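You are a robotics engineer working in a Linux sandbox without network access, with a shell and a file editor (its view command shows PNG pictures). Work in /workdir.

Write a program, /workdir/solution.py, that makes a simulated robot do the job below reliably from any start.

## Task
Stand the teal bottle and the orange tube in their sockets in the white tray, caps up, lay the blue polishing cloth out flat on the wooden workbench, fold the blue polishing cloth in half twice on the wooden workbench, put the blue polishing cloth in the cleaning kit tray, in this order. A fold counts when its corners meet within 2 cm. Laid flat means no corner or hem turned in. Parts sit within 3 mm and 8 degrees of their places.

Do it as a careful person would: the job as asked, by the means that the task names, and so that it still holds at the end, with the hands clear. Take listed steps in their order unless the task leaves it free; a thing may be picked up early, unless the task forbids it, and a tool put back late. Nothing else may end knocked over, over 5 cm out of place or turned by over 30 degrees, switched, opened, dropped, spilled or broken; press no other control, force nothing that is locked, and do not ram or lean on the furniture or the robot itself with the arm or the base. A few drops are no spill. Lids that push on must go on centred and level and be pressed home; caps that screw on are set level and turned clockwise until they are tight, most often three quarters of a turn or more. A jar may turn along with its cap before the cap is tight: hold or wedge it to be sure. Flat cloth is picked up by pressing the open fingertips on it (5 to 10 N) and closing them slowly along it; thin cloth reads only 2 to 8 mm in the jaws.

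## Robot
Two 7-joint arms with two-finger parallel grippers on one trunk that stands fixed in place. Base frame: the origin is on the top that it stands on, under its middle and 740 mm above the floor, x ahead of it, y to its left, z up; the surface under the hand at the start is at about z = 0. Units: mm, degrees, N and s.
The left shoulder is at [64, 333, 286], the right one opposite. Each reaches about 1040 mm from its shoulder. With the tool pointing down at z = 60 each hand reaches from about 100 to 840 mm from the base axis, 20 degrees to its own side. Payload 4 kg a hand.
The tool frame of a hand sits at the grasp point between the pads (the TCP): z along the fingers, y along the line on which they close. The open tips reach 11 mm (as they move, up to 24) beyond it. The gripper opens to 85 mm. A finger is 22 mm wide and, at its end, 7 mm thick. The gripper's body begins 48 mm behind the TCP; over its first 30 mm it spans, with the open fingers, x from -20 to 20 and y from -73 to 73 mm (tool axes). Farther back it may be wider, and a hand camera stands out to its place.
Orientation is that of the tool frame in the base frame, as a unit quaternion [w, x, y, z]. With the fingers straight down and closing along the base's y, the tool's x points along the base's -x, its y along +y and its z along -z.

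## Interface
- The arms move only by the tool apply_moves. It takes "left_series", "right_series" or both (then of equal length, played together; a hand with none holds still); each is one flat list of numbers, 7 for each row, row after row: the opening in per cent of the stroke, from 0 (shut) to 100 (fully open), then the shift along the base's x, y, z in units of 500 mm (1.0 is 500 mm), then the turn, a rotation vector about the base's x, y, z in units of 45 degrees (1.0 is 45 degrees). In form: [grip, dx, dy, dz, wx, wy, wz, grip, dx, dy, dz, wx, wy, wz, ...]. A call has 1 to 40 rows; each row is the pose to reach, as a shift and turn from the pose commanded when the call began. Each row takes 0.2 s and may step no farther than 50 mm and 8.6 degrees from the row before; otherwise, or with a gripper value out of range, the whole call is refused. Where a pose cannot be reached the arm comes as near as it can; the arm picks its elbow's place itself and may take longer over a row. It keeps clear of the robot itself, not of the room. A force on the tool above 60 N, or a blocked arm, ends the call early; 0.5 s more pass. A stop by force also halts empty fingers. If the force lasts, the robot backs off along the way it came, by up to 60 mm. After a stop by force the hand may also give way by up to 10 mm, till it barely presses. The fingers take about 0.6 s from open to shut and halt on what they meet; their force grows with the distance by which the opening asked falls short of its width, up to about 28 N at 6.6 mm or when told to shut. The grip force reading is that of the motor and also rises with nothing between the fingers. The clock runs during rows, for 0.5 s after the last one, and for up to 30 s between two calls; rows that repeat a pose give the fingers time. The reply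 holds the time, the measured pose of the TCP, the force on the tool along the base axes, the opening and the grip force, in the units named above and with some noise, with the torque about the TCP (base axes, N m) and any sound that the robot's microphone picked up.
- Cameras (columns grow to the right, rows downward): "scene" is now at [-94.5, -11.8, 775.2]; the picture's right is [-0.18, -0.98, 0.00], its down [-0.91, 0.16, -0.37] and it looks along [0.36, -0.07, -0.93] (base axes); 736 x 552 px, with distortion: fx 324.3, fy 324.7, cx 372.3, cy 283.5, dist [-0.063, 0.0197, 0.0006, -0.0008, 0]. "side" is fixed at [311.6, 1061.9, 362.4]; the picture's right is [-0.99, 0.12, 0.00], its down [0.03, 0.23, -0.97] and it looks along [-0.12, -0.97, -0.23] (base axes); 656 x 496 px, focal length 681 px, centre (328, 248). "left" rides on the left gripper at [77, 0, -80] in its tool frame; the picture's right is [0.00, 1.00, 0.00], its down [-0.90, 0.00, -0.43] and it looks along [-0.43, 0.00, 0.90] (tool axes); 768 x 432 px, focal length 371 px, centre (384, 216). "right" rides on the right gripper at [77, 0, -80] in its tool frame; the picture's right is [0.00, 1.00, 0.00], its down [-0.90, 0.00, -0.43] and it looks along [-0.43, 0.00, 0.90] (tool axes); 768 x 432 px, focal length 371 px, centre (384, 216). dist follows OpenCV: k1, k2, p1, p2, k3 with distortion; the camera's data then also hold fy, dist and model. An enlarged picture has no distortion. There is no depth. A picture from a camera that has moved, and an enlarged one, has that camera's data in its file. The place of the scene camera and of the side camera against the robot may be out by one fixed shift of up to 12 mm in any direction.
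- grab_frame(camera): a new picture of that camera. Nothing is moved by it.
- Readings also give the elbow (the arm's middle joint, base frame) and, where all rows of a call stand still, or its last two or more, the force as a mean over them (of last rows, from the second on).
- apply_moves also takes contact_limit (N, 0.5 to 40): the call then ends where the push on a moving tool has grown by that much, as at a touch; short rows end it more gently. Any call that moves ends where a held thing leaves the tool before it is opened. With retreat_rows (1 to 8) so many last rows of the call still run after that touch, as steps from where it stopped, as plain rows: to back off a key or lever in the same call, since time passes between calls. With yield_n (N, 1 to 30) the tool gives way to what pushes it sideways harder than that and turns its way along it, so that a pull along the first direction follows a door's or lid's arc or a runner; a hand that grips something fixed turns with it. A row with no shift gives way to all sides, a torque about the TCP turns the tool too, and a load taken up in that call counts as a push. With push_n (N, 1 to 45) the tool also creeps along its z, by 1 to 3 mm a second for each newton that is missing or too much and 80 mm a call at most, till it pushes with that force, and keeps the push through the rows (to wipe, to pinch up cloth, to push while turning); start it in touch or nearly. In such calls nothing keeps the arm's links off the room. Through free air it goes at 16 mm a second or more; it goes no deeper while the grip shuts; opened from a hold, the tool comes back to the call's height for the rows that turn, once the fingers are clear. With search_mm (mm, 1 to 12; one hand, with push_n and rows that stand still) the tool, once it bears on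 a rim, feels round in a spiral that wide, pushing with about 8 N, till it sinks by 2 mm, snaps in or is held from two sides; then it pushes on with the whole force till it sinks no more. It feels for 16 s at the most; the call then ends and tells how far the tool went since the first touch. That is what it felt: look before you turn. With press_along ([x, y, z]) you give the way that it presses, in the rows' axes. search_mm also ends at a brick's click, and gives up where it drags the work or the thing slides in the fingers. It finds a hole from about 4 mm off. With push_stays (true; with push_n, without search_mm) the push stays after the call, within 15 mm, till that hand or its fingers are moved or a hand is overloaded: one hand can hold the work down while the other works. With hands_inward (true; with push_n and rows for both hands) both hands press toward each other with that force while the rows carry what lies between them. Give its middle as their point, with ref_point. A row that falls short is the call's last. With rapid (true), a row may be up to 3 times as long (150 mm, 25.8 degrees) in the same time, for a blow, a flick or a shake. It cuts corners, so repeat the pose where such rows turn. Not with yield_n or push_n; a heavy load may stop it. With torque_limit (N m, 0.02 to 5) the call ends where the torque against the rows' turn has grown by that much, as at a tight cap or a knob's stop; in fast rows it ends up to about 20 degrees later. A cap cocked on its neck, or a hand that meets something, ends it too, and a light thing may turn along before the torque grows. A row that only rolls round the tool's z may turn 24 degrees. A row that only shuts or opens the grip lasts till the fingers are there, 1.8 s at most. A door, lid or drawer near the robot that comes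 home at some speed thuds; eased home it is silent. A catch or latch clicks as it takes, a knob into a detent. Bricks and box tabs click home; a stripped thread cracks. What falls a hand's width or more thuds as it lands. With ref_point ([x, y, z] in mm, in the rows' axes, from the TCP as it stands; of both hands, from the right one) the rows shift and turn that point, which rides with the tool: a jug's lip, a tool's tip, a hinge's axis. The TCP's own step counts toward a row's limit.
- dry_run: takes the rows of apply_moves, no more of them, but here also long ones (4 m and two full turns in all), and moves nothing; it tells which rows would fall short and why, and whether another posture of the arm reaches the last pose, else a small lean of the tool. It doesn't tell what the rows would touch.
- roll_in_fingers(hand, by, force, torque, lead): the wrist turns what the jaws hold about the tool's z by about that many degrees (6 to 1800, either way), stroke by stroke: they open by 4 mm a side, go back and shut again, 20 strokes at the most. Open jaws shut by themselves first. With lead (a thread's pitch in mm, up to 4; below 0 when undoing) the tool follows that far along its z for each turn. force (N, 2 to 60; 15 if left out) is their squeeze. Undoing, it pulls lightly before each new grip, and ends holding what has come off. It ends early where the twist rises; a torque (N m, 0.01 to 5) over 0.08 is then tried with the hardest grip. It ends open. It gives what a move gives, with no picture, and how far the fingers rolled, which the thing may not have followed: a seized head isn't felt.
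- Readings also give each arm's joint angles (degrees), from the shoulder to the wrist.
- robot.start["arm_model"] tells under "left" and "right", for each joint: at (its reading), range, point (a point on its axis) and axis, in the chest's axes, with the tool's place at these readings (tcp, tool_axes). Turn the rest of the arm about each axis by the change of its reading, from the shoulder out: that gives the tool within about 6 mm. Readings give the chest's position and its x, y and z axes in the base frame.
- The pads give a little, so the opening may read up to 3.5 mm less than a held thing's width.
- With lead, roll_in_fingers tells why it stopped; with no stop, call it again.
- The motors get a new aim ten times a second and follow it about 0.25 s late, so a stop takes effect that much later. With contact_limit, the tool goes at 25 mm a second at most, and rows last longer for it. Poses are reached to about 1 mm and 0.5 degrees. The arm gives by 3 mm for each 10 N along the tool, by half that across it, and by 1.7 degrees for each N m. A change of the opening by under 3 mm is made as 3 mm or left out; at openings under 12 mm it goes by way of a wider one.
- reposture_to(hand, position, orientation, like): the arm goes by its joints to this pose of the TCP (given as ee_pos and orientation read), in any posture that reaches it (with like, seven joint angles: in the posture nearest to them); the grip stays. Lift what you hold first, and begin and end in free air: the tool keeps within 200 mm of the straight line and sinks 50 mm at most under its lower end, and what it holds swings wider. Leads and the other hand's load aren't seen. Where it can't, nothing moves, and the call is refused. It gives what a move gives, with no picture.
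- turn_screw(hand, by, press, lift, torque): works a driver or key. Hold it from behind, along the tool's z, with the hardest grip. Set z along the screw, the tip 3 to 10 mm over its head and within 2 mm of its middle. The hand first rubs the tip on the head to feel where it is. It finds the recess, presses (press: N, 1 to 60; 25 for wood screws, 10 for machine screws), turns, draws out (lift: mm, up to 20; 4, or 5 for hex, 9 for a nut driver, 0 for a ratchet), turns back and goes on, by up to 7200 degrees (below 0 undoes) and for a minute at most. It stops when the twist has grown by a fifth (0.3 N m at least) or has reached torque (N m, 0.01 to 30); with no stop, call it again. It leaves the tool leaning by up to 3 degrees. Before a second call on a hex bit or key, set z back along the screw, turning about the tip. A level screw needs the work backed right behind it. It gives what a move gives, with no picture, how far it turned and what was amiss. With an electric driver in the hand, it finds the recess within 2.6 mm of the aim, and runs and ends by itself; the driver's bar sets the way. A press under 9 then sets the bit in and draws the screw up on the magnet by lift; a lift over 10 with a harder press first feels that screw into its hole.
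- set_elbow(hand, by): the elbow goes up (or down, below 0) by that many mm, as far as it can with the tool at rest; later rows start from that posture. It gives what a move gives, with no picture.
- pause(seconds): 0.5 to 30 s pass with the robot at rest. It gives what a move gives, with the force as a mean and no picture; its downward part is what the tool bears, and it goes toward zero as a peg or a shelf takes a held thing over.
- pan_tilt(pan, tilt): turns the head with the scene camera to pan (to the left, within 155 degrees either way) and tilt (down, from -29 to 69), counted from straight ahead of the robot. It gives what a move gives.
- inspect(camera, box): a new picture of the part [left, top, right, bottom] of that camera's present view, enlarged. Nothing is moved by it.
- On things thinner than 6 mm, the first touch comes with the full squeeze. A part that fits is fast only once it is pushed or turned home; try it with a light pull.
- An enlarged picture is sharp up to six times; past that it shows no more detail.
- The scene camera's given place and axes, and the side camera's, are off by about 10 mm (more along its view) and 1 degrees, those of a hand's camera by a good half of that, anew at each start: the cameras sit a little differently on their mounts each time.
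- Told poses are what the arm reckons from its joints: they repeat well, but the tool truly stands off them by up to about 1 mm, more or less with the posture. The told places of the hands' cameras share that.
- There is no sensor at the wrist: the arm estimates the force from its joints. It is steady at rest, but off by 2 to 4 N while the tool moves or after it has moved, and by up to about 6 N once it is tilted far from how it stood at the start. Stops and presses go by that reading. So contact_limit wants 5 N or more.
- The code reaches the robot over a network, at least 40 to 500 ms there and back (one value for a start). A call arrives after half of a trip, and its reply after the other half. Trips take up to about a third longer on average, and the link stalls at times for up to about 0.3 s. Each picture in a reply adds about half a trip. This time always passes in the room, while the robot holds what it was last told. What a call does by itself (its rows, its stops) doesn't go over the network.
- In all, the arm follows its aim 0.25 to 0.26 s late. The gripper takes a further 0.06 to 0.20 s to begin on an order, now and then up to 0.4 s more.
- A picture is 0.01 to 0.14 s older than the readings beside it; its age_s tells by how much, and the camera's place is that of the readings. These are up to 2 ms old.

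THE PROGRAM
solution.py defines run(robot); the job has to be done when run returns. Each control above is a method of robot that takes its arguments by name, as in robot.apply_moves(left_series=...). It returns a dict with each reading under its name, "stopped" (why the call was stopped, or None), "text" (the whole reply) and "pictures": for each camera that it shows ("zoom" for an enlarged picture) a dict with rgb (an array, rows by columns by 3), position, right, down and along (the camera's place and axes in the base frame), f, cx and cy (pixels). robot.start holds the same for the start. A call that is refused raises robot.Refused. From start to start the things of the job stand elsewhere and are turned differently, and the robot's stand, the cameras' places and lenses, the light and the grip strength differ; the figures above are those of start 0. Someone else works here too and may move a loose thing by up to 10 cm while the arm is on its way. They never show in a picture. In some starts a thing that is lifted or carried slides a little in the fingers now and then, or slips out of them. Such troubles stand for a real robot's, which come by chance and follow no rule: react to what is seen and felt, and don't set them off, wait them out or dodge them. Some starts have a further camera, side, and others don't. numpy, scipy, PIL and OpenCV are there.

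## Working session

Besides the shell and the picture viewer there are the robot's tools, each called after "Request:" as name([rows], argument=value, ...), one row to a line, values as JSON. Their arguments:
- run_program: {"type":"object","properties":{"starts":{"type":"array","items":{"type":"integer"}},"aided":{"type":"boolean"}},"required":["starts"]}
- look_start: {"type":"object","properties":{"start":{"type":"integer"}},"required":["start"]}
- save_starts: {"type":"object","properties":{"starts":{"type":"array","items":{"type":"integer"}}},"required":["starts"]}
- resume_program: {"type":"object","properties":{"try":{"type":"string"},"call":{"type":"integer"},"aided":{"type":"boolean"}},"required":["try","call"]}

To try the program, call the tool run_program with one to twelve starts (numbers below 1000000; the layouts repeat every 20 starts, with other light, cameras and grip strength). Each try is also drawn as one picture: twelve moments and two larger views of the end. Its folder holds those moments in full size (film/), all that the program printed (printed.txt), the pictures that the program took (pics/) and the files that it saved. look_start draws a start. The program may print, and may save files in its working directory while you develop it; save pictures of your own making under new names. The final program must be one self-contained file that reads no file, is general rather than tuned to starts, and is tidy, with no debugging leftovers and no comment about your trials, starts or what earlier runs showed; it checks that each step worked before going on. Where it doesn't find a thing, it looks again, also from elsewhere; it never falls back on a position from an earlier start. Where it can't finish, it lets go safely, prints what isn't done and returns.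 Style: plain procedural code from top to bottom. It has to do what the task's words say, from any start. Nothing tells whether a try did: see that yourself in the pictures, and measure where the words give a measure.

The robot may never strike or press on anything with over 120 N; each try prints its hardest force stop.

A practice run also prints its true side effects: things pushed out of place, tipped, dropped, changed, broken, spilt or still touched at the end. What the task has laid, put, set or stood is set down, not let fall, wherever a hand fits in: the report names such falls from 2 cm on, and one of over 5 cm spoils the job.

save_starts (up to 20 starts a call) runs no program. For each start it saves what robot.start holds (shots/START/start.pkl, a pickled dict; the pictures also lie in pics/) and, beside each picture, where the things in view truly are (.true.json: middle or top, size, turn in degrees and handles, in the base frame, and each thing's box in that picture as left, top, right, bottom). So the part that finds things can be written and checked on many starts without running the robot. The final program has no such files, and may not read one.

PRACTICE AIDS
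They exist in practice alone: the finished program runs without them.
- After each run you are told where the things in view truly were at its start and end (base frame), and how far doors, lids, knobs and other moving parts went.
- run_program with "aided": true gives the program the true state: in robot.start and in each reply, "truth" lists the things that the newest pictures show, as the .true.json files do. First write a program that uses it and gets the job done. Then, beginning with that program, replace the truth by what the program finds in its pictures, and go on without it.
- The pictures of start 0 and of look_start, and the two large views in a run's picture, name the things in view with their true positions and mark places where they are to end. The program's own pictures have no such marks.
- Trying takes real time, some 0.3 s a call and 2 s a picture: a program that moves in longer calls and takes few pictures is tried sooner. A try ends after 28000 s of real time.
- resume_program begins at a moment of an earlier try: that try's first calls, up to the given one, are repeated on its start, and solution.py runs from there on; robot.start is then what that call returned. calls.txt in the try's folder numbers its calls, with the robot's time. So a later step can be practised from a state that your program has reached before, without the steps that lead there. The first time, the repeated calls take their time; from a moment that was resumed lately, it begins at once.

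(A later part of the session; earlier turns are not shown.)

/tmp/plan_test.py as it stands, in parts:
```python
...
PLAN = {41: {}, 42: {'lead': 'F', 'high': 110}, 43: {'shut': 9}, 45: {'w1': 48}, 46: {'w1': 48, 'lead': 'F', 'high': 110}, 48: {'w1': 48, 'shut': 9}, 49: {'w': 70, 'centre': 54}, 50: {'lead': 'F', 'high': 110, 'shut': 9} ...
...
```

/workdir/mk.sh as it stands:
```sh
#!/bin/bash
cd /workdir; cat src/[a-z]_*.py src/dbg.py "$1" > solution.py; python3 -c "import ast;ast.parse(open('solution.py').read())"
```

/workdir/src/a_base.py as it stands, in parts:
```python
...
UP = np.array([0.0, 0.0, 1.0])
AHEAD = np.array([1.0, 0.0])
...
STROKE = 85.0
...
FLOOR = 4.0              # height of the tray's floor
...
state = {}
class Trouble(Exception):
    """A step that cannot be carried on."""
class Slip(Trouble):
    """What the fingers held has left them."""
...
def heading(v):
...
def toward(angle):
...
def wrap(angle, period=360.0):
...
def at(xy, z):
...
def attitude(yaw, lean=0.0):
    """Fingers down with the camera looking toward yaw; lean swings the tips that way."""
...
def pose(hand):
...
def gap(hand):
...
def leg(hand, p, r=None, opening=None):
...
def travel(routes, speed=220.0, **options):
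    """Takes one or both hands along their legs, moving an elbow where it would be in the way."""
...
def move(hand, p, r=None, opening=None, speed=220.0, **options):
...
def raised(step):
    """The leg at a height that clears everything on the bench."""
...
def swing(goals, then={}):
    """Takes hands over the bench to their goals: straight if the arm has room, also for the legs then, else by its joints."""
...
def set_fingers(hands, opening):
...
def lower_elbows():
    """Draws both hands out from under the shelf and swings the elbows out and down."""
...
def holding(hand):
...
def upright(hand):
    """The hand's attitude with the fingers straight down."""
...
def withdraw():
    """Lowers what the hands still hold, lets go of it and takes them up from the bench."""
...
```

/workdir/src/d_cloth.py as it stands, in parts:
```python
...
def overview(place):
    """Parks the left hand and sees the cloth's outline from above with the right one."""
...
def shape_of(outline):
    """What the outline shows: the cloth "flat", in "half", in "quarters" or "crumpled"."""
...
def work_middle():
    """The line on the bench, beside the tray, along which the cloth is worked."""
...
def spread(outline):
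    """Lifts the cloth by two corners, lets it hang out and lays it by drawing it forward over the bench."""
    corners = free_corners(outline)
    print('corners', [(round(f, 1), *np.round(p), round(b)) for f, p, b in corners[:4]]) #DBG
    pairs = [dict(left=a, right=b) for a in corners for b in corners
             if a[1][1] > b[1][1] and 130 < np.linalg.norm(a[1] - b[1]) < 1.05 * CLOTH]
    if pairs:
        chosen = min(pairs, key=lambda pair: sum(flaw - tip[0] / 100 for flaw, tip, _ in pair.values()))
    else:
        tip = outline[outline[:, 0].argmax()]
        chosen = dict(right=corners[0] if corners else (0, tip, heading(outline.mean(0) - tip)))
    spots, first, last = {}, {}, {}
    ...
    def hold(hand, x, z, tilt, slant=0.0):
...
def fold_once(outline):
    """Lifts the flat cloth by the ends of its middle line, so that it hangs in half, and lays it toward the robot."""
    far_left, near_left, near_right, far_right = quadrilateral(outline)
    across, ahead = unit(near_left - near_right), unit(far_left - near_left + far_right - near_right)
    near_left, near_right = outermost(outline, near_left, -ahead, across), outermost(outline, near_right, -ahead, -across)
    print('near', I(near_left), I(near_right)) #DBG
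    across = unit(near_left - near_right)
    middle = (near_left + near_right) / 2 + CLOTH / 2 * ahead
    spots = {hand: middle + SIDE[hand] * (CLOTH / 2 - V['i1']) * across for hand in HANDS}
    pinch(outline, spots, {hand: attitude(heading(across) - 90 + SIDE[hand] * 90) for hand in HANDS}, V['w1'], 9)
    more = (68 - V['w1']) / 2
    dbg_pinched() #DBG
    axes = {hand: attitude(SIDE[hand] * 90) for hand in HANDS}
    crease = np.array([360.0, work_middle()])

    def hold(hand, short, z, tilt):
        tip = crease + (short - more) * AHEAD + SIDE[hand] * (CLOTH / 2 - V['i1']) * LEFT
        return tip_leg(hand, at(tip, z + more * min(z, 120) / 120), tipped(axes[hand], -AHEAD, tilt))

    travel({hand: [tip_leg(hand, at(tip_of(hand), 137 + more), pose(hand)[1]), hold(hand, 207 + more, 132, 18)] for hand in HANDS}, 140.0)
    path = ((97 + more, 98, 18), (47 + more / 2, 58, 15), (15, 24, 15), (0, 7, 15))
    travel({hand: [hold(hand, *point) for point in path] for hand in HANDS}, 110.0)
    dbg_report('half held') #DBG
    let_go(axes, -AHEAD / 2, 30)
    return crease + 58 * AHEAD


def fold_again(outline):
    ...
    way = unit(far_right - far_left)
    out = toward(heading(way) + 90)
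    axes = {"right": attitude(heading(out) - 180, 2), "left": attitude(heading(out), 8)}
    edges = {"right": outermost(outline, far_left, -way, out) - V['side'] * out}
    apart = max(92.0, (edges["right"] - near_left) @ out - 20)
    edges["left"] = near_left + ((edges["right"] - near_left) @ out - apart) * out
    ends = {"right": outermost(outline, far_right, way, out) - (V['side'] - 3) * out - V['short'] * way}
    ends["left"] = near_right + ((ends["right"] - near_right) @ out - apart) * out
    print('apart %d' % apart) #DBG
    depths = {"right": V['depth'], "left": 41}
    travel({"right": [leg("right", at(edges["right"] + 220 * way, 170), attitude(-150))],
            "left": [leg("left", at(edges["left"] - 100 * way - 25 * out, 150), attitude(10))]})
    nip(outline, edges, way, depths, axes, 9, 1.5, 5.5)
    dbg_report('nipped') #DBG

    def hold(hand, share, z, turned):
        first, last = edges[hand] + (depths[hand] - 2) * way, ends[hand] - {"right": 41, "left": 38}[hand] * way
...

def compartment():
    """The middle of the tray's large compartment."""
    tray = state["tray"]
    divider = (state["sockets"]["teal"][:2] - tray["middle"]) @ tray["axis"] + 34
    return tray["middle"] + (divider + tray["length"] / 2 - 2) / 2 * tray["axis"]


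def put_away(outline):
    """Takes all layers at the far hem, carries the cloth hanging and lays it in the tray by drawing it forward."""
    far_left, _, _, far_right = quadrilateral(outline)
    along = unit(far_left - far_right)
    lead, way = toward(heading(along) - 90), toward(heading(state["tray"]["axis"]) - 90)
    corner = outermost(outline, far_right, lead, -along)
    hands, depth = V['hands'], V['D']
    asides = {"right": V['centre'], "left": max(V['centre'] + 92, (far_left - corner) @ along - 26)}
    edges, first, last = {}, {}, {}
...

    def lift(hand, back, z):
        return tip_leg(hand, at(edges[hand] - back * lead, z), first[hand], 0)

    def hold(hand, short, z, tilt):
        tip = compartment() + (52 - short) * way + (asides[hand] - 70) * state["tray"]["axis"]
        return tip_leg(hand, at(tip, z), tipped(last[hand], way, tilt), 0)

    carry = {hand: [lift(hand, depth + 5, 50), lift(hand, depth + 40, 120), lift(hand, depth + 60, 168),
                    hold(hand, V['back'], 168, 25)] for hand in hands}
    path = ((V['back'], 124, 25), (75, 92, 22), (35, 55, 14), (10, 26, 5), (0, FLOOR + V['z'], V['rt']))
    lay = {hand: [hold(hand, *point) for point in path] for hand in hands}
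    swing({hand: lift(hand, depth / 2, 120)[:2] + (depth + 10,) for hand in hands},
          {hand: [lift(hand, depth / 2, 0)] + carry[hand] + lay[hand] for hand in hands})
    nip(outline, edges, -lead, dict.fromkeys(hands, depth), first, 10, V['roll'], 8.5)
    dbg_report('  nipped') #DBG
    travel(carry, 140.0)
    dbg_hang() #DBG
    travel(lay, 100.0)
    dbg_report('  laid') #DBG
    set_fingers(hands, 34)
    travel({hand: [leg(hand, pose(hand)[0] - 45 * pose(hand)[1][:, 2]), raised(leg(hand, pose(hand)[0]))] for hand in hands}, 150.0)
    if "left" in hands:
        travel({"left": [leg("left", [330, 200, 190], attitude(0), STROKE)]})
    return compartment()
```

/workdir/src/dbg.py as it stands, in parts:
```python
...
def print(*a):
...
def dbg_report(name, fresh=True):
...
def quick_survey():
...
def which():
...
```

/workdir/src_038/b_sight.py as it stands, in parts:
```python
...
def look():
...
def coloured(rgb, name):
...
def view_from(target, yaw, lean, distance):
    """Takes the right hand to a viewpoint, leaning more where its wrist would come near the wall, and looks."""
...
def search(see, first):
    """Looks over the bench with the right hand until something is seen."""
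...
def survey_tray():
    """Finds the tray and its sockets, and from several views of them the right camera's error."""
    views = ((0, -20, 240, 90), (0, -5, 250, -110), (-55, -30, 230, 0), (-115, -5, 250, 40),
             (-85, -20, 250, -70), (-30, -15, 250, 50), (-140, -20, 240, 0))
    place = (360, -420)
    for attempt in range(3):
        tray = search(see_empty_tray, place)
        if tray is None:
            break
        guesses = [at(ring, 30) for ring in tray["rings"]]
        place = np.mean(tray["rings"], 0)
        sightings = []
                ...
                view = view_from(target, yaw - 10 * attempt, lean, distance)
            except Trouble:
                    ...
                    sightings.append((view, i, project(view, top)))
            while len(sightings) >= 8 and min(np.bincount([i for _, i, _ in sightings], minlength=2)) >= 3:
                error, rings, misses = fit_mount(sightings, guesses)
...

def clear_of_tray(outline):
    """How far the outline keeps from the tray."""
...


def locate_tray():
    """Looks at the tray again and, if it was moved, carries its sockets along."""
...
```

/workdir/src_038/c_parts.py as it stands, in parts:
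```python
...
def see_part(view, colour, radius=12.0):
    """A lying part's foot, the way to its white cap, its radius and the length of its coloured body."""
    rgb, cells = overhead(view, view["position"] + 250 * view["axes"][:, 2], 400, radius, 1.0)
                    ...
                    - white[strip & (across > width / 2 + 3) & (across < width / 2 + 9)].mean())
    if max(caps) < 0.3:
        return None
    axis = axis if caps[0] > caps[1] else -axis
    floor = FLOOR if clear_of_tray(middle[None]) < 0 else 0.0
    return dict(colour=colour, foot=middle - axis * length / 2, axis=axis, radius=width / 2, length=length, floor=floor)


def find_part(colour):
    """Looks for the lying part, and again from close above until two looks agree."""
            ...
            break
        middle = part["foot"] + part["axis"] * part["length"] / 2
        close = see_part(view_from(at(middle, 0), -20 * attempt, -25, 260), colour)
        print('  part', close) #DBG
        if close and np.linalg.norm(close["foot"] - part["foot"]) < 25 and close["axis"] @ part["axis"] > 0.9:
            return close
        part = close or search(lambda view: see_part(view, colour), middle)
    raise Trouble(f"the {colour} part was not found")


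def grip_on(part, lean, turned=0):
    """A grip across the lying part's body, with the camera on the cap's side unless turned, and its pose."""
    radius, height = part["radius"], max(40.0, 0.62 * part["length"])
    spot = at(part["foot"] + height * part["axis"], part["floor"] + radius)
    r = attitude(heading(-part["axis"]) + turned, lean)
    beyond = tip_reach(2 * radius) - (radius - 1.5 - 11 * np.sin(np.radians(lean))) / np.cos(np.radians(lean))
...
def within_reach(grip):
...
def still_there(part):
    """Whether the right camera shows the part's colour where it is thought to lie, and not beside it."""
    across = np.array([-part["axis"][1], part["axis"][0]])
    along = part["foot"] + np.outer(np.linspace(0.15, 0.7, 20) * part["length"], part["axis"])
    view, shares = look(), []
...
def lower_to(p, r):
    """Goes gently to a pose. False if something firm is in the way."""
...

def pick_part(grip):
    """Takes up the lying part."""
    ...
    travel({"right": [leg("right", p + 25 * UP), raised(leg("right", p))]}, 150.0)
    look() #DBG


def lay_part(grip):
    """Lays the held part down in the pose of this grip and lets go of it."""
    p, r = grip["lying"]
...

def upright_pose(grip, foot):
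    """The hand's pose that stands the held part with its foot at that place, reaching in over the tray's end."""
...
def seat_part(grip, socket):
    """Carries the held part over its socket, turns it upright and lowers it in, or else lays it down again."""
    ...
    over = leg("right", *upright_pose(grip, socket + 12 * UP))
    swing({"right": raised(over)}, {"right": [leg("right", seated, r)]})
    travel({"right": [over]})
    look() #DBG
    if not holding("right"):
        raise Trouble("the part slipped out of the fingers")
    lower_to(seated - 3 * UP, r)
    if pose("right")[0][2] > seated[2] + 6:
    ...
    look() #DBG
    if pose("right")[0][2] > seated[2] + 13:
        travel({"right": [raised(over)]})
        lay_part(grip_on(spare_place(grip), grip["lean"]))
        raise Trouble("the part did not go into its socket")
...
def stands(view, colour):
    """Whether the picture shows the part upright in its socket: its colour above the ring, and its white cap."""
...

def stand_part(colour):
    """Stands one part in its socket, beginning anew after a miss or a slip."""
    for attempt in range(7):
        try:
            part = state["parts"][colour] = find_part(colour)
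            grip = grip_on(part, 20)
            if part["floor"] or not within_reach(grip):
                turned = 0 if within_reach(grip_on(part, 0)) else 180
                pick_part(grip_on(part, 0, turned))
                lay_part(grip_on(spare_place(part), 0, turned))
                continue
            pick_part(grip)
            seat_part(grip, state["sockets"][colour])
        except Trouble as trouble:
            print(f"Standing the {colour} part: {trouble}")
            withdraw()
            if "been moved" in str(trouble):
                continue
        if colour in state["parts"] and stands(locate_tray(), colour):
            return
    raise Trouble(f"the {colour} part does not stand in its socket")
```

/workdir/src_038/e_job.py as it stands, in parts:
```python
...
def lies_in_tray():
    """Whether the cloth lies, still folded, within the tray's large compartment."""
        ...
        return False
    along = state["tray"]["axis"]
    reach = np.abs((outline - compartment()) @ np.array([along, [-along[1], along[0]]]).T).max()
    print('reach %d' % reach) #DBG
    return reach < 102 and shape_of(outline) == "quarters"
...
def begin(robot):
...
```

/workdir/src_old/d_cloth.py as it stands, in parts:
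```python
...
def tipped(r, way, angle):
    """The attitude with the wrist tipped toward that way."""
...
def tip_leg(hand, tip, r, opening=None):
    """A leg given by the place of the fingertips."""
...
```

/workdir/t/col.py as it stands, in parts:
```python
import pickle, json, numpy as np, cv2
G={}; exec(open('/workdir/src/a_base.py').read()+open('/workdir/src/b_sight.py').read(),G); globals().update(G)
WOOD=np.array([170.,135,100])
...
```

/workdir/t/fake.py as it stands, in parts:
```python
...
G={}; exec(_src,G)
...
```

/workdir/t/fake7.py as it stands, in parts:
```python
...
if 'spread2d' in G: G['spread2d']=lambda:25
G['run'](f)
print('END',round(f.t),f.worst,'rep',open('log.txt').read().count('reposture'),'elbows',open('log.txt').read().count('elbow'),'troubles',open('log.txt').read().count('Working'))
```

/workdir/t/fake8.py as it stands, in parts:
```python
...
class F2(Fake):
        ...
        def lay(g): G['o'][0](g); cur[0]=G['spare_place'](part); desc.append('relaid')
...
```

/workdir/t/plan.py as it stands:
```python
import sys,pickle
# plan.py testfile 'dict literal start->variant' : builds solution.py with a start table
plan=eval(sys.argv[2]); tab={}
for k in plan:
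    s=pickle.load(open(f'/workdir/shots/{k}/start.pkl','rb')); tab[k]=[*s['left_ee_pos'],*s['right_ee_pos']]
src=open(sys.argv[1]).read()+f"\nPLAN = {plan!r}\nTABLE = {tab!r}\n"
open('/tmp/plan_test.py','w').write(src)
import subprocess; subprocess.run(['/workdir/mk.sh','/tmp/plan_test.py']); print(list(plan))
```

```bash
cd /workdir; python3 - <<'E'
s=open('src/c_parts.py').read()
s=s.replace('''    if max(caps) < 0.3:
        return None
    axis = axis if caps[0] > caps[1] else -axis
    floor = FLOOR if clear_of_tray(middle[None]) < 0 else 0.0
    return dict(colour=colour, foot=middle - axis * length / 2, axis=axis, radius=width / 2, length=length, floor=floor)
''','''    axis = axis if caps[0] > caps[1] else -axis
    floor = FLOOR if clear_of_tray(middle[None]) < 0 else 0.0
    return dict(colour=colour, middle=middle, axis=axis, radius=width / 2, length=length, floor=floor, capped=max(caps) > 0.3)
''')
s=s.replace('''"""A lying part's foot, the way to its white cap, its radius and the length of its coloured body."""''','''"""The middle, radius and length of a lying part's coloured body, and the way to its white cap if that shows."""''')
s=s.replace('''        middle = part["foot"] + part["axis"] * part["length"] / 2
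        close = see_part(view_from(at(middle, 0), -20 * attempt, -25, 260), colour)
        print('  part', close) #DBG
        if close and np.linalg.norm(close["foot"] - part["foot"]) < 25 and close["axis"] @ part["axis"] > 0.9:
            return close
        part = close or search(lambda view: see_part(view, colour), middle)
    raise Trouble(f"the {colour} part was not found")
''','''        close = see_part(view_from(at(part["middle"], 0), -20 * attempt, -25, 260), colour)
        print('  part', close) #DBG
        if close and np.linalg.norm(close["middle"] - part["middle"]) < 25 and abs(close["axis"] @ part["axis"]) > 0.9:
            return close
        part = close or search(lambda view: see_part(view, colour), part["middle"])
    return None
''')
s=s.replace('''    radius, height = part["radius"], max(40.0, 0.62 * part["length"])
    spot = at(part["foot"] + height * part["axis"], part["floor"] + radius)
''','''    radius, height = part["radius"], max(40.0, 0.62 * part["length"]) if lean else part["length"] / 2
    spot = at(part["middle"] + (height - part["length"] / 2) * part["axis"], part["floor"] + radius)
''')
s=s.replace('''"""A grip across the lying part's body, with the camera on the cap's side unless turned, and its pose."""''','''"""A grip across the lying part's body: high up if it leans, with the camera on the cap's side unless turned."""''')
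s=s.replace('''    along = part["foot"] + np.outer(np.linspace(0.15, 0.7, 20) * part["length"], part["axis"])''','''    along = part["middle"] + np.outer(np.linspace(-0.35, 0.2, 20) * part["length"], part["axis"])''')
i=s.index('def pick_part('); j=s.index('def upright_pose(')
s=s[:i]+'''def cramped(part):
    """Whether a wall of the tray stands where the fingers would go down beside the part."""
    across = (part["radius"] + 24) * toward(heading(part["axis"]) + 90)
    spots = np.array([part["middle"] + side * across + end * part["axis"] for side in (1, -1) for end in (-10, 25)])
    if part["floor"]:
        return np.abs(in_tray_axes(spots - compartment())).max() > 98
    return clear_of_tray(spots) < 0


def roll_part(part):
    """Rolls the part out into the open under a fingertip."""
    across, top = toward(heading(part["axis"]) + 90), part["floor"] + 2 * part["radius"]
    way = across * np.sign(across @ ((compartment() if part["floor"] else spare_place(part)["middle"]) - part["middle"]))
    r = attitude(wrap(heading(across) + 60, 180) - 60)
    swing({"right": tip_leg("right", at(part["middle"] - 7 * way, top + 35), r, 0)})
    lower_to(*tip_leg("right", at(part["middle"] - 7 * way, top - 1.5), r)[:2])
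    move("right", pose("right")[0] + at(40 * way, 0), contact_limit=15)
    travel({"right": [raised(leg("right", pose("right")[0]))]})


def grip_mark(colour):
    """For each row of the right camera's picture, whether the part's colour shows between the fingers."""
    strip = look()["rgb"][:, 372:397]
    return coloured(strip / np.maximum(strip.max(2, keepdims=True), 0.05), colour).mean(1) > 0.5


def check_grip(grip):
    """Makes sure that the part still sits in the fingers as it was taken; if it has slid, it is laid down."""
    if not holding("right"):
        raise Slip("the part slipped out of the fingers")
    mark, edge = grip_mark(grip["colour"]), grip["edge"]
    print('  mark', edge, mark[150:].argmax() + 150, mark[edge:edge + 18].mean(), mark[edge - 18:edge].mean()) #DBG
    if edge and (mark[edge:edge + 18].mean() < 0.25 or mark[edge - 18:edge].mean() > 0.6):
        lay_aside(grip)
        raise Trouble("the part slid in the fingers")


def pick_part(grip):
    """Takes up the lying part and notes where its cap begins in the picture."""
    (p, r), width = grip["lying"], 2 * grip["radius"]
    down = (p, r, width + 18)
    swing({"right": (p + UP * (width + 14), r, width + 18)}, {"right": [down, raised(down)]})
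    if not still_there(grip):
        raise Trouble("the part has been moved")
    if not lower_to(p, r):
        withdraw()
        roll_part(grip)
        raise Trouble("the fingers met something on their way down")
    set_fingers(["right"], 0)
    if abs(gap("right") - width + 1) > 4.5:
        raise Trouble("the fingers did not close on the part")
    grip["edge"] = int(grip_mark(grip["colour"]).argmax())
    travel({"right": [leg("right", p + 25 * UP), raised(leg("right", p))]}, 150.0)


def spare_place(part):
    """The part as it would lie beside the tray, where it is easy to take up."""
    middle = state["tray"]["middle"] + 185 * state["tray"]["axis"] - 20 * AHEAD
    return dict(part, middle=middle, axis=AHEAD, floor=0.0)


def lay_aside(grip, turned=0):
    """Lays the held part down beside the tray and lets go of it."""
    p, r = grip_on(spare_place(grip), grip["lean"], turned)["lying"]
    travel({"right": [raised(leg("right", pose("right")[0]))]})
    swing({"right": leg("right", p + 45 * UP, r)})
    lower_to(p, r)
    set_fingers(["right"], 2 * grip["radius"] + 18)
    travel({"right": [raised(leg("right", p))]})


'''+s[j:]
s=s.replace('''    swing({"right": raised(over)}, {"right": [leg("right", seated, r)]})
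    travel({"right": [over]})
    look() #DBG
    if not holding("right"):
        raise Trouble("the part slipped out of the fingers")
''','''    check_grip(grip)
    swing({"right": raised(over)}, {"right": [leg("right", seated, r)]})
    travel({"right": [over]})
    check_grip(grip)
''')
s=s.replace('''    look() #DBG
    if pose("right")[0][2] > seated[2] + 13:
        travel({"right": [raised(over)]})
        lay_part(grip_on(spare_place(grip), grip["lean"]))
''','''    if pose("right")[0][2] > seated[2] + 13:
        lay_aside(grip)
''')
i=s.index('def stand_part(')
s=s[:i]+'''def stand_part(colour):
    """Stands one part in its socket, beginning anew after a miss or a slip."""
    for _ in range(8):
        try:
            part = find_part(colour)
            if part is None:
                break
            state["parts"][colour], grip = part, grip_on(part, 20)
            if cramped(part):
                roll_part(part)
            elif part["floor"] or not part["capped"] or not within_reach(grip):
                turned = 0 if within_reach(grip_on(part, 0)) else 180
                grip = grip_on(part, 0, turned)
                pick_part(grip)
                lay_aside(grip, turned)
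            else:
                pick_part(grip)
                seat_part(grip, state["sockets"][colour])
                if stands(locate_tray(), colour):
                    return
        except Trouble as trouble:
            print(f"Standing the {colour} part: {trouble}")
            withdraw()
            if "socket" in str(trouble):
                locate_tray()
    if colour not in state["parts"] or not stands(locate_tray(), colour):
        raise Trouble(f"the {colour} part does not stand in its socket")


'''
open('src/c_parts.py','w').write(s)

s=open('src/d_cloth.py').read()
i=s.index('def compartment('); j=s.index('def put_away(')
comp=s[i:j]; s=s[:i]+s[j:]
open('src/d_cloth.py','w').write(s)
s=open('src/b_sight.py').read()
i=s.index('def clear_of_tray('); j=s.index('def locate_tray(')
s=s[:i]+'''def in_tray_axes(offsets):
    """Offsets on the bench as measures along and across the tray."""
    axis = state["tray"]["axis"]
    return offsets @ np.array([axis, toward(heading(axis) + 90)]).T


def clear_of_tray(outline):
    """How far the outline keeps from the tray."""
    tray = state["tray"]
    return (np.abs(in_tray_axes(outline - tray["middle"])) - [tray["length"] / 2, tray["width"] / 2]).max(1).min()


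'''+comp+s[j:]
s=s.replace('''(-55, -30, 230, 0), (-115, -5, 250, 40),
             (-85, -20, 250, -70),''','''(-55, -30, 200, 0), (-115, -5, 250, 40),
             (-90, -30, 370, 0), (-85, -20, 250, -70),''')
s=s.replace("while len(sightings) >= 8 and","while len(sightings) >= 10 and")
open('src/b_sight.py','w').write(s)
s=open('src/e_job.py').read()
s=s.replace('''    along = state["tray"]["axis"]
    reach = np.abs((outline - compartment()) @ np.array([along, [-along[1], along[0]]]).T).max()
''','''    reach = np.abs(in_tray_axes(outline - compartment())).max()
''')
open('src/e_job.py','w').write(s)
E
cat > t/r4.py <<'E'

V = dict(twist={'left': -28, 'right': 6}, slant=30, dwell=3, tilt=-25, side=22, short=4, depth=40, rounds=3, skip=('opened', 'laid', 'half held'), cap=290,
         w1=44, i1=14, hands=('right',), centre=50, D=41, roll=3, back=115, z=6, rt=0)
B = ('right', 'left')


def spread2d():
    C = state['true']; return np.linalg.norm((C[:, None] - C[None])[..., :2], axis=-1).max()


def run(robot):
    begin(robot)
    mode = PLAN[which()]
    print('V', mode)
    try:
        lower_elbows()
        if mode == 'parts':
            survey_tray()
            for colour in ('orange', 'teal'):
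                stand_part(colour)
                print('stood', colour, state['now']['time'])
            return
        V.update(mode)
        quick_survey()
        place = np.array([380.0, work_middle()])
        for name, action in (('flat', spread), ('half', fold_once), ('quarters', fold_again)):
            outline = overview(place) if name == 'flat' else outline
            place = action(outline)
            outline = overview(place)
            shape_of(outline)
            dbg_report(name, False)
        if spread2d() > 75: return
        put_away(outline)
        print(lies_in_tray())
        dbg_report('in tray')
    except (Trouble, Cap) as e:
        print('TROUBLE', e)
E
sed -i "s/^    print('corners', /    print('  corners', /; s/^    print('near', /    print('  near', /; s/^    print('apart/    print('  apart/" src/d_cloth.py
python3 t/plan.py t/r4.py "{41:dict(slant=45),42:dict(slant=45,hands=('right','left'),centre=36),43:dict(hands=('right','left'),centre=36,dwell=10),45:dict(slant=45,centre=70),46:dict(slant=55,hands=('right','left'),centre=28),48:dict(slant=55,centre=36),49:dict(slant=45,dwell=10,hands=('right','left'),centre=36,rt=-15),56:dict(slant=45,dwell=10,rt=-15),57:dict(slant=45,hands=('right','left'),centre=36),52:dict(slant=55,centre=60,D=45),24:'parts',55:'parts'}"
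cd /tmp; for k in 41 42 43 46 57; do python3 /workdir/t/fake7.py $k | tail -7 | grep -vE "^(reach|shape|in tray)"; done; cat /workdir/t/fake8.py
```

```text
[41, 42, 43, 45, 46, 48, 49, 56, 57, 52, 24, 55]
held [2.3]
== put_away 18
True
END 145 (1.9, 'left', 85) rep 5 elbows 10 troubles 0
held [2.3, 2.3]
nipped x 0 0 0 0 y 0 0 0 0 z 13 13 13 13 = 0 / 0 t99
== fold_again 34
quarters x 0 0 0 0 y 0 0 0 0 z 13 13 13 13 = 0 / 0 t125
TROUBLE an arm has no posture for its next pose
END 125 (1.9, 'left', 85) rep 5 elbows 10 troubles 0
held [2.3, 2.3]
nipped x 0 0 0 0 y 0 0 0 0 z 13 13 13 13 = 0 / 0 t105
== fold_again 32
quarters x 0 0 0 0 y 0 0 0 0 z 13 13 13 13 = 0 / 0 t129
TROUBLE an arm has no posture for its next pose
END 129 (0.8, 'left', 91) rep 5 elbows 11 troubles 0
held [2.3, 2.3]
nipped x 0 0 0 0 y 0 0 0 0 z 13 13 13 13 = 0 / 0 t99
== fold_again 34
quarters x 0 0 0 0 y 0 0 0 0 z 13 13 13 13 = 0 / 0 t125
TROUBLE an arm has no posture for its next pose
END 126 (1.9, 'left', 85) rep 5 elbows 10 troubles 0
held [2.3, 2.3]
nipped x 0 0 0 0 y 0 0 0 0 z 13 13 13 13 = 0 / 0 t99
== fold_again 34
quarters x 0 0 0 0 y 0 0 0 0 z 13 13 13 13 = 0 / 0 t125
TROUBLE an arm has no posture for its next pose
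END 125 (1.5, 'right', 99) rep 5 elbows 10 troubles 0
import sys,os; sys.path.insert(0,'/workdir/t')
from fake import *
st=G['state']; rng=np.random.default_rng(int(sys.argv[1])); out=[]
G['print']=lambda *a: out.append(' '.join(map(str,a))) if not str(a[0]).startswith(' ') else None
class F2(Fake):
    def reposture_to(s,hand,like,**k):
        q0=G['joints'](hand); P=[G['forward'](hand,q0+t*(np.array(like)-q0)) for t in np.linspace(0,1,21)]
        if s.t>20:
            z=min(min(p[2],(p+r@G['CAMERA'])[2]) for p,r,_,_ in P); el=max(x[2][[3,5],2].max() for x in P); wx=max(x[2][[3,5],0].max() for x in P)
            a,b=P[0][0],P[-1][0]; dev=max(np.linalg.norm(p-a-np.clip((p-a)@(b-a)/max((b-a)@(b-a),1),0,1)*(b-a)) for p,_,_,_ in P)
            s.R.append((z,el,wx-st['wall'],dev,np.abs(like-q0).max(),min(x[2][3,2] for x in P)))
        s.setq(hand,np.array(like)); return s.rep(1+np.abs(like-q0).max()/20)
    def apply_moves(s,**kw):
        r=super().apply_moves(**kw)
        if 'right_series' in kw and kw['right_series'][-7]==0: r['right_finger_gap']=s.now['right_finger_gap']=s.width
        return r
RR=[]
for n in range(int(sys.argv[2])):
    k=rng.choice([41,43,57]); off=np.array({3:(0,50),17:(-50,-50)}.get(k%20,(0,0)),float)
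    f=F2(k,[[[296,162,13]]*4]*2); f.R=[]; st.pop('gain',0); G['begin'](f); G['lower_elbows'](); f.t=25; f.R=[]
    st['tray']=dict(middle=off+[340,-385],axis=np.array([0,1.]),length=272,width=212); st['sockets']={'teal':np.r_[off+[299.5,-487],27.5],'orange':np.r_[off+[389.3,-487],27.5]}
    st['wall']=715+off[0]
    G['view_from'](np.r_[off+[345,-487],0],-115,-5,250)
    wild=n%2; out.clear(); desc=[]
    for c,xy,h,rad,L in (('orange',(330,-205),90,9.3,51),('teal',(rng.uniform(420,480),-197),rng.uniform(-22,22),16,87)):
        xy=off+xy+(rng.uniform(-90,90,2) if wild else 0); xy[0]=min(xy[0],620+off[0]); h=rng.uniform(-180,180) if wild else h
        part=dict(colour=c,foot=xy-G['toward'](h)*L*.6,axis=G['toward'](h),radius=rad,length=L,floor=0.); cur=[part]; f.width=2*rad; done=[0]
        G['see_part']=lambda v,c:cur[0]; G['still_there']=lambda p:True; G['see_tray']=lambda v:dict(st['tray'],view=v)
        if 'o' not in G: G['o']=G['lay_part'],G['seat_part']
        def lay(g): G['o'][0](g); cur[0]=G['spare_place'](part); desc.append('relaid')
        def seat(g,s): G['o'][1](g,s); done[0]=1
        G['lay_part'],G['seat_part'],G['stands']=lay,seat,lambda v,c:done[0]
        desc.append('%s %s %d'%(c,np.round(xy),h))
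        try: G['stand_part'](c)
        except G['Trouble'] as e: out.append('FAIL '+str(e))
    RR+=f.R
    print(k,desc,'t%d'%(f.t-25),f.worst,len(f.R),set(x for x in out if not x.startswith('left')))
R=np.array(RR); print('min z',R[:,0].min(),'max el',R[:,1].max(),'wall',R[:,2].max(),'dev',np.sort(R[:,3])[-4:],'dq',R[:,4].mean(),R[:,4].max(),'min el',R[:,5].min())
```

```bash
cd /tmp; cat > /tmp/dbg9.py <<'E'
import sys; sys.argv=['x',sys.argv[1]]
src=open('/workdir/t/fake7.py').read().replace("G['run'](f)","""
_bp=G['best_posture']
def bp(h,route):
    r=_bp(h,route)
    if r is None:
        for n in range(1,len(route)+1):
            if _bp(h,route[:n]) is None: print('FAILS',h,n,len(route),np.round(route[n-1][0])); break
        q=_bp(h,route[:n-1]) if n>1 else None
        if q is not None:
            for g in G['steps']({h:route[0]},{h:route},220.)[h]:
                q=G['follow'](h,q,g); print(np.round(g[0]),np.round(q),round(G['room'](h,q),1),np.round(G['forward'](h,q)[2][[3,5]]).ravel())
    return r
G['best_posture']=bp
G['run'](f)""")
exec(src)
E
python3 /tmp/dbg9.py 42 | tail -42
```

```text
== spread 26
shape [290. 290. 290. 290.] 0 wall 738
flat 296 162 13 296 162 13 296 162 13 296 162 13 sides 0 0 0 0 open 0 top 0
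pinched far-near L 0 (128 128) R 0 (128 128)
== fold_once 22
shape [290. 127. 290. 127.] 0 wall 738
half L 0 0 0 R 0 0 0 at 296 162 296 162
held [2.3, 2.3]
nipped x 0 0 0 0 y 0 0 0 0 z 13 13 13 13 = 0 / 0 t99
== fold_again 34
shape [145. 133. 145. 133.] 0 wall 738
quarters x 0 0 0 0 y 0 0 0 0 z 13 13 13 13 = 0 / 0 t125
FAILS right 5 12 [405. -75. 144.]
[466. -75. 175.] [  -7.   51.  -72.   91.   49.   74. -162.] -0.9 [ 377. -378.  558.  466.  -86.  484.]
[466. -75. 144.] [  -6.   53.  -70.   94.   51.   70. -164.] 2.4 [ 388. -376.  545.  466.  -86.  453.]
[466. -75. 104.] [  -5.   56.  -67.   96.   55.   66. -166.] 5.6 [ 402. -371.  528.  466.  -86.  413.]
[466. -75.  64.] [  -4.   59.  -64.   98.   59.   62. -169.] 3.1 [ 415. -365.  509.  466.  -86.  373.]
[466. -75.  24.] [  -3.   62.  -60.   99.   63.   58. -171.] 0.6 [ 428. -357.  487.  466.  -86.  333.]
[453. -75.  49.] [  -4.   59.  -63.  101.   60.   59. -172.] 0.2 [ 417. -361.  506.  453.  -86.  358.]
[440. -75.  74.] [  -4.   56.  -65.  102.   58.   61. -172.] -0.1 [ 406. -365.  524.  440.  -86.  383.]
[422. -75. 109.] [  -5.   52.  -68.  103.   54.   63. -172.] -0.1 [ 388. -370.  547.  423.  -86.  418.]
[405. -75. 144.] [  -7.   49.  -72.  104.   50.   66. -172.] -4.4 [ 368. -376.  569.  405.  -86.  453.]
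[395. -75. 168.] [  -8.   46.  -74.  103.   47.   68. -171.] -8.7 [ 355. -380.  582.  395.  -86.  477.]
[385. -75. 192.] [  -9.   44.  -77.  102.   45.   70. -171.] -12.7 [ 342. -383.  594.  385.  -86.  501.]
[ 373. -114.  192.] [ -16.   44.  -80.  106.   42.   71. -167.] -12.7 [ 332. -419.  594.  390. -125.  500.]
[ 361. -153.  191.] [ -23.   44.  -83.  109.   40.   72. -163.] -11.8 [ 321. -455.  591.  394. -164.  499.]
[ 348. -192.  191.] [ -31.   45.  -86.  111.   38.   74. -159.] -10.2 [ 308. -490.  586.  399. -203.  496.]
[ 336. -231.  191.] [ -38.   47.  -88.  112.   37.   76. -154.] -7.9 [ 292. -523.  579.  403. -242.  493.]
[ 324. -270.  190.] [ -44.   48.  -89.  113.   36.   80. -150.] -5.0 [ 275. -554.  570.  407. -281.  488.]
[ 312. -309.  190.] [ -50.   50.  -90.  114.   36.   83. -146.] -1.7 [ 256. -582.  560.  411. -320.  483.]
[ 299. -348.  190.] [ -56.   52.  -90.  114.   36.   88. -141.] 1.4 [ 236. -607.  549.  415. -359.  477.]
[ 287. -387.  190.] [ -60.   54.  -90.  113.   37.   92. -137.] 4.3 [ 216. -629.  538.  418. -398.  470.]
[ 287. -387.  146.] [ -59.   58.  -85.  116.   41.   87. -139.] 10.0 [ 234. -637.  515.  418. -398.  426.]
[ 307. -387.  130.] [ -57.   60.  -83.  115.   44.   86. -139.] 12.6 [ 247. -637.  504.  430. -398.  413.]
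[ 326. -387.  114.] [ -55.   61.  -81.  114.   47.   84. -139.] 15.3 [ 260. -637.  494.  442. -398.  401.]
[ 344. -387.   96.] [ -55.   62.  -80.  114.   52.   81. -140.] 16.9 [ 263. -639.  487.  440. -398.  390.]
[ 363. -387.   78.] [ -55.   63.  -79.  115.   56.   77. -141.] 18.7 [ 267. -641.  480.  438. -398.  378.]
[ 373. -387.   64.] [ -56.   64.  -79.  118.   61.   72. -143.] 19.2 [ 263. -644.  478.  425. -398.  369.]
[ 384. -387.   50.] [ -56.   64.  -78.  121.   67.   68. -146.] 19.9 [ 261. -648.  475.  411. -398.  358.]
[ 392. -387.   34.] [ -57.   65.  -76.  125.   75.   63. -151.] 17.0 [ 258. -651.  472.  392. -398.  343.]
TROUBLE an arm has no posture for its next pose
END 125 (1.9, 'left', 85) rep 5 elbows 10 troubles 0
```

```bash
cd /workdir; python3 - <<'E'
s=open('src/d_cloth.py').read()
s=s.replace('''    def lift(hand, back, z):
        return tip_leg(hand, at(edges[hand] - back * lead, z), first[hand], 0)
''','''    def lift(hand, back, z, tilt=0):
        return tip_leg(hand, at(edges[hand] - back * lead, z), tipped(first[hand], lead, tilt), 0)
''')
s=s.replace('''[lift(hand, depth + 5, 50), lift(hand, depth + 40, 120), lift(hand, depth + 60, 168),
                    hold(hand, V['back'], 168, 25)]''','''[lift(hand, depth + 10, 50, 8), lift(hand, depth + 60, 115, 20), lift(hand, depth + 90, 158, 25),
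                    hold(hand, V['back'], 158, 25)]''')
open('src/d_cloth.py','w').write(s)
E
./mk.sh /tmp/plan_test.py; cd /tmp; for k in 42 43 57; do python3 /tmp/dbg9.py $k | tail -32 | grep -A30 -E "FAILS|put_away"; done
```

```text
FAILS left 12 12 [ 392. -242.   34.]
[466.  30. 175.] [  -3.   52.  -71.   89.   48.   71. -163.] 0.6 [384. 359. 552. 466.  63. 483.]
[466.  30. 144.] [  -3.   54.  -69.   91.   50.   67. -165.] 3.7 [394. 356. 540. 466.  63. 452.]
[466.  30. 104.] [  -2.   56.  -66.   94.   54.   62. -167.] 4.8 [407. 351. 523. 466.  63. 412.]
[466.  30.  64.] [  -1.   60.  -63.   96.   58.   58. -169.] 2.6 [420. 344. 504. 466.  63. 372.]
[466.  30.  24.] [   0.   63.  -60.   97.   61.   54. -172.] 0.3 [432. 336. 483. 466.  63. 332.]
[452.  30.  49.] [  -1.   62.  -63.   95.   56.   59. -168.] 4.1 [429. 345. 488. 474.  63. 356.]
[438.  30.  74.] [  -2.   62.  -66.   93.   50.   64. -165.] 7.0 [427. 351. 491. 481.  63. 378.]
[416.  30. 105.] [  -3.   61.  -70.   90.   44.   70. -162.] 9.6 [425. 357. 494. 490.  63. 404.]
[393.  30. 137.] [  -3.   61.  -72.   87.   38.   76. -161.] 10.9 [424. 360. 496. 499.  63. 427.]
[379.  30. 158.] [  -3.   60.  -74.   86.   35.   79. -161.] 10.6 [420. 362. 502. 497.  63. 443.]
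[365.  30. 180.] [  -4.   59.  -75.   85.   32.   82. -162.] 10.2 [417. 363. 507. 495.  63. 458.]
[354.  -8. 180.] [   2.   60.  -74.   83.   31.   81. -165.] 7.5 [420. 328. 504. 484.  24. 458.]
[343. -47. 180.] [   8.   60.  -73.   79.   31.   81. -167.] 5.1 [420. 292. 500. 473. -15. 458.]
[332. -86. 180.] [  13.   61.  -72.   75.   31.   81. -169.] 3.2 [418. 256. 494. 462. -54. 458.]
[ 320. -125.  180.] [  19.   62.  -71.   70.   32.   82. -170.] 1.6 [413. 218. 487. 451. -93. 458.]
[ 309. -164.  180.] [  25.   64.  -70.   64.   32.   83. -171.] 0.6 [ 403.  180.  478.  440. -131.  458.]
[ 298. -203.  180.] [  31.   65.  -69.   57.   32.   85. -172.] 0.1 [ 390.  142.  467.  428. -170.  458.]
[ 287. -242.  180.] [  38.   67.  -68.   48.   33.   88. -172.] 0.2 [ 371.  102.  454.  417. -209.  458.]
[ 287. -242.  146.] [  37.   69.  -67.   51.   34.   84. -172.] 0.4 [ 379.  103.  439.  417. -209.  424.]
[ 306. -242.  130.] [  37.   71.  -66.   49.   35.   84. -170.] 2.3 [ 382.  101.  431.  429. -209.  412.]
[ 326. -242.  114.] [  37.   72.  -65.   48.   37.   83. -168.] 4.2 [ 385.   99.  422.  441. -209.  399.]
[ 344. -242.   96.] [  37.   72.  -63.   49.   40.   81. -168.] 4.5 [ 385.   99.  421.  440. -209.  389.]
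[ 363. -242.   78.] [  37.   72.  -61.   50.   42.   78. -168.] 4.5 [ 385.   98.  420.  437. -209.  377.]
[ 373. -242.   64.] [  37.   72.  -59.   53.   45.   74. -169.] 2.6 [ 382.   97.  424.  424. -209.  367.]
[ 384. -242.   50.] [  38.   71.  -57.   56.   49.   70. -172.] 0.3 [ 379.   95.  429.  411. -209.  356.]
[ 392. -242.   34.] [  39.   70.  -54.   60.   52.   66. -175.] -3.5 [ 373.   91.  434.  392. -209.  342.]
TROUBLE an arm has no posture for its next pose
END 133 (0.8, 'left', 91) rep 6 elbows 11 troubles 0
```

```bash
cd /tmp; for k in 42 57; do python3 /tmp/dbg9.py $k 2>&1 | grep -A50 -E "FAILS|put_away|Error" | sed -n '1,2p;6,7p;20,21p;26,50p'; done
```

```text
(no output)
```

```bash
cd /tmp; for k in 42 57; do python3 /tmp/dbg9.py $k 2>&1 | tail -4; done
```

```text
quarters x 0 0 0 0 y 0 0 0 0 z 13 13 13 13 = 0 / 0 t125
held [2.3, 2.3]
TROUBLE an arm has no way to its next pose
END 152 (1.2, 'right', 142) rep 7 elbows 11 troubles 0
quarters x 0 0 0 0 y 0 0 0 0 z 13 13 13 13 = 0 / 0 t125
held [2.3, 2.3]
TROUBLE an arm has no way to its next pose
END 155 (0.7, 'left', 141) rep 7 elbows 12 troubles 0
```

```bash
cd /tmp; python3 /workdir/t/fake7.py 42 v 2>&1 | tail -16 | cut -c1-200
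```

```text
held [2.3, 2.3]
  TRUTH [[296, 162, 13], [296, 162, 13], [296, 162, 13], [296, 162, 13]] open 0 top 0
  nipped x 0 0 0 0 y 0 0 0 0 z 13 13 13 13 = 0 / 0 t139
  elbow right -50 19 19
  t146 r p[ 287 -387  180] g2.3 F[0 0 0] el464 l p[ 287 -291  180] g2.3 F[0 0 0] el424 
  TRUTH [[296, 162, 13], [296, 162, 13], [296, 162, 13], [296, 162, 13]] open 0 top 0
  TRUTH [[296, 162, 13], [296, 162, 13], [296, 162, 13], [296, 162, 13]] open 0 top 0
  hang x 0 0 0 0 y 0 0 0 0 z 13 13 13 13 = 0 / 0 t146
  t149 r p[ 392 -387   34] g2.3 F[0 0 0] el386 l p[ 392 -292   34] g2.3 F[0 0 0] el403 
  TRUTH [[296, 162, 13], [296, 162, 13], [296, 162, 13], [296, 162, 13]] open 0 top 0
  laid x 0 0 0 0 y 0 0 0 0 z 13 13 13 13 = 0 / 0 t149
  t150 r p[ 392 -387   34] g34.0 F[0 0 0] el386 l p[ 392 -292   34] g34.0 F[0 0 0] el403 
  t152 r p[ 392 -387  175] g34.0 F[0 0 0] el478 l p[ 392 -291  175] g34.0 F[0 0 0] el458 
     binds left [  42.   61.  -56.   48.   46.   82. -178.] [[337.0, 91.0, 493.0], [385.0, -220.0, 484.0]]
TROUBLE an arm has no way to its next pose
END 152 (1.2, 'right', 142) rep 0 elbows 0 troubles 0
```

```bash
cd /workdir; python3 - <<'E'
s=open('src/d_cloth.py').read()
s=s.replace('''        travel({"left": [leg("left", [330, 200, 190], attitude(0), STROKE)]})''','''        swing({"left": leg("left", [330, 200, 190], upright("left"), STROKE)})''')
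open('src/d_cloth.py','w').write(s)
s=open('t/fake8.py').read()
s=s.replace("foot=xy-G['toward'](h)*L*.6,","middle=xy,capped=True,").replace("G['lay_part']","G['lay_aside']").replace("def lay(g): G['o'][0](g);","G['grip_mark']=lambda c:np.zeros(432,bool)\n        G.setdefault('o_roll',G['roll_part'])\n        def roll(p): G['o_roll'](p); cur[0]=dict(p,middle=p['middle']+30*G['unit']((G['compartment']() if p['floor'] else G['spare_place'](p)['middle'])-p['middle'])); desc.append('rolled')\n        G['roll_part']=roll\n        def lay(g,*a): G['o'][0](g,*a);")
s=s.replace("cur=[part];","part['floor']=4.*(G['clear_of_tray'](xy[None])<0); cur=[part];")
open('t/fake8.py','w').write(s)
E
python3 t/plan.py t/r4.py "{41:dict(slant=45),42:dict(slant=45,hands=('right','left'),centre=36),43:dict(hands=('right','left'),centre=36,dwell=10,rt=8),45:dict(slant=45,centre=70),46:dict(slant=55,hands=('right','left'),centre=28),48:dict(slant=55,centre=36),49:dict(slant=45,dwell=10,hands=('right','left'),centre=36,rt=-8),56:dict(slant=45,dwell=10,rt=-15),57:dict(slant=45,hands=('right','left'),centre=36),52:dict(slant=55,centre=60,D=45),24:'parts',55:'parts'}"
cd /tmp; for k in 41 42 43 46 49 56 57; do python3 /workdir/t/fake7.py $k | tail -2 | grep -vE "^(reach|shape|in tray)"; done; timeout 500 python3 /workdir/t/fake8.py 1 12
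```

```text
[41, 42, 43, 45, 46, 48, 49, 56, 57, 52, 24, 55]
END 145 (1.9, 'left', 85) rep 5 elbows 10 troubles 0
END 164 (1.2, 'right', 142) rep 8 elbows 11 troubles 0
END 167 (-0.1, 'left', 150) rep 9 elbows 12 troubles 0
END 164 (1.4, 'right', 142) rep 8 elbows 11 troubles 0
TROUBLE an arm has no posture for its next pose
END 130 (1.9, 'left', 86) rep 6 elbows 10 troubles 0
END 150 (0.3, 'right', 146) rep 6 elbows 10 troubles 0
END 166 (0.7, 'left', 141) rep 8 elbows 12 troubles 0
43 ['orange [ 330. -155.] 90', 'teal [ 477. -147.] -15'] t89 (1.3, 'right', 39) 9 set()
43 ['orange [316. -96.] -32', 'teal [ 486. -232.] 91', 'rolled', 'rolled', 'rolled', 'rolled'] t131 (1.3, 'right', 39) 13 set()
57 ['orange [ 280. -255.] 90', 'teal [ 390. -247.] 12'] t90 (1.3, 'right', 37) 9 set()
43 ['orange [ 264. -172.] -106', 'rolled', 'relaid', 'teal [ 395. -102.] -79'] t157 (1.3, 'right', 39) 12 set()
43 ['orange [ 330. -155.] 90', 'teal [ 479. -147.] 20'] t86 (1.3, 'right', 39) 9 set()
43 ['orange [ 290. -216.] 169', 'rolled', 'relaid', 'teal [ 466. -216.] 44'] t144 (-0.6, 'right', 52) 12 set()
43 ['orange [ 330. -155.] 90', 'teal [ 457. -147.] 18'] t87 (1.3, 'right', 39) 9 set()
57 ['orange [ 273. -334.] 50', 'teal [ 436. -230.] -86'] t126 (1.3, 'right', 37) 13 {'Standing the orange part: an arm has no posture for its next pose', 'FAIL the orange part does not stand in its socket'}
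43 ['orange [ 330. -155.] 90', 'teal [ 451. -147.] 0'] t89 (1.3, 'right', 39) 9 set()
57 ['orange [ 338. -222.] 103', 'teal [ 360. -193.] -111'] t74 (1.3, 'right', 37) 7 set()
43 ['orange [ 330. -155.] 90', 'teal [ 471. -147.] 15'] t87 (1.3, 'right', 39) 9 set()
41 ['orange [ 289. -294.] 52', 'teal [ 512. -137.] -78'] t196 (-1.0, 'right', 47) 14 {'Standing the orange part: an arm has no way to its next pose', 'FAIL the orange part does not stand in its socket', 'The right hand could not go down: an arm has no way to its next pose'}
min z 129.16327720002835 max el 550.6078372424068 wall -97.75841705097548 dev [59.37873044 60.80390966 64.06431041 68.76031801] dq 99.81774424939688 273.2677493220605 min el 309.6417829391625<string>:764: RuntimeWarning: Mean of empty slice.
numpy/_core/_methods.py:144: RuntimeWarning: invalid value encountered in scalar divide
  ret = ret.dtype.type(ret / rcount)
```

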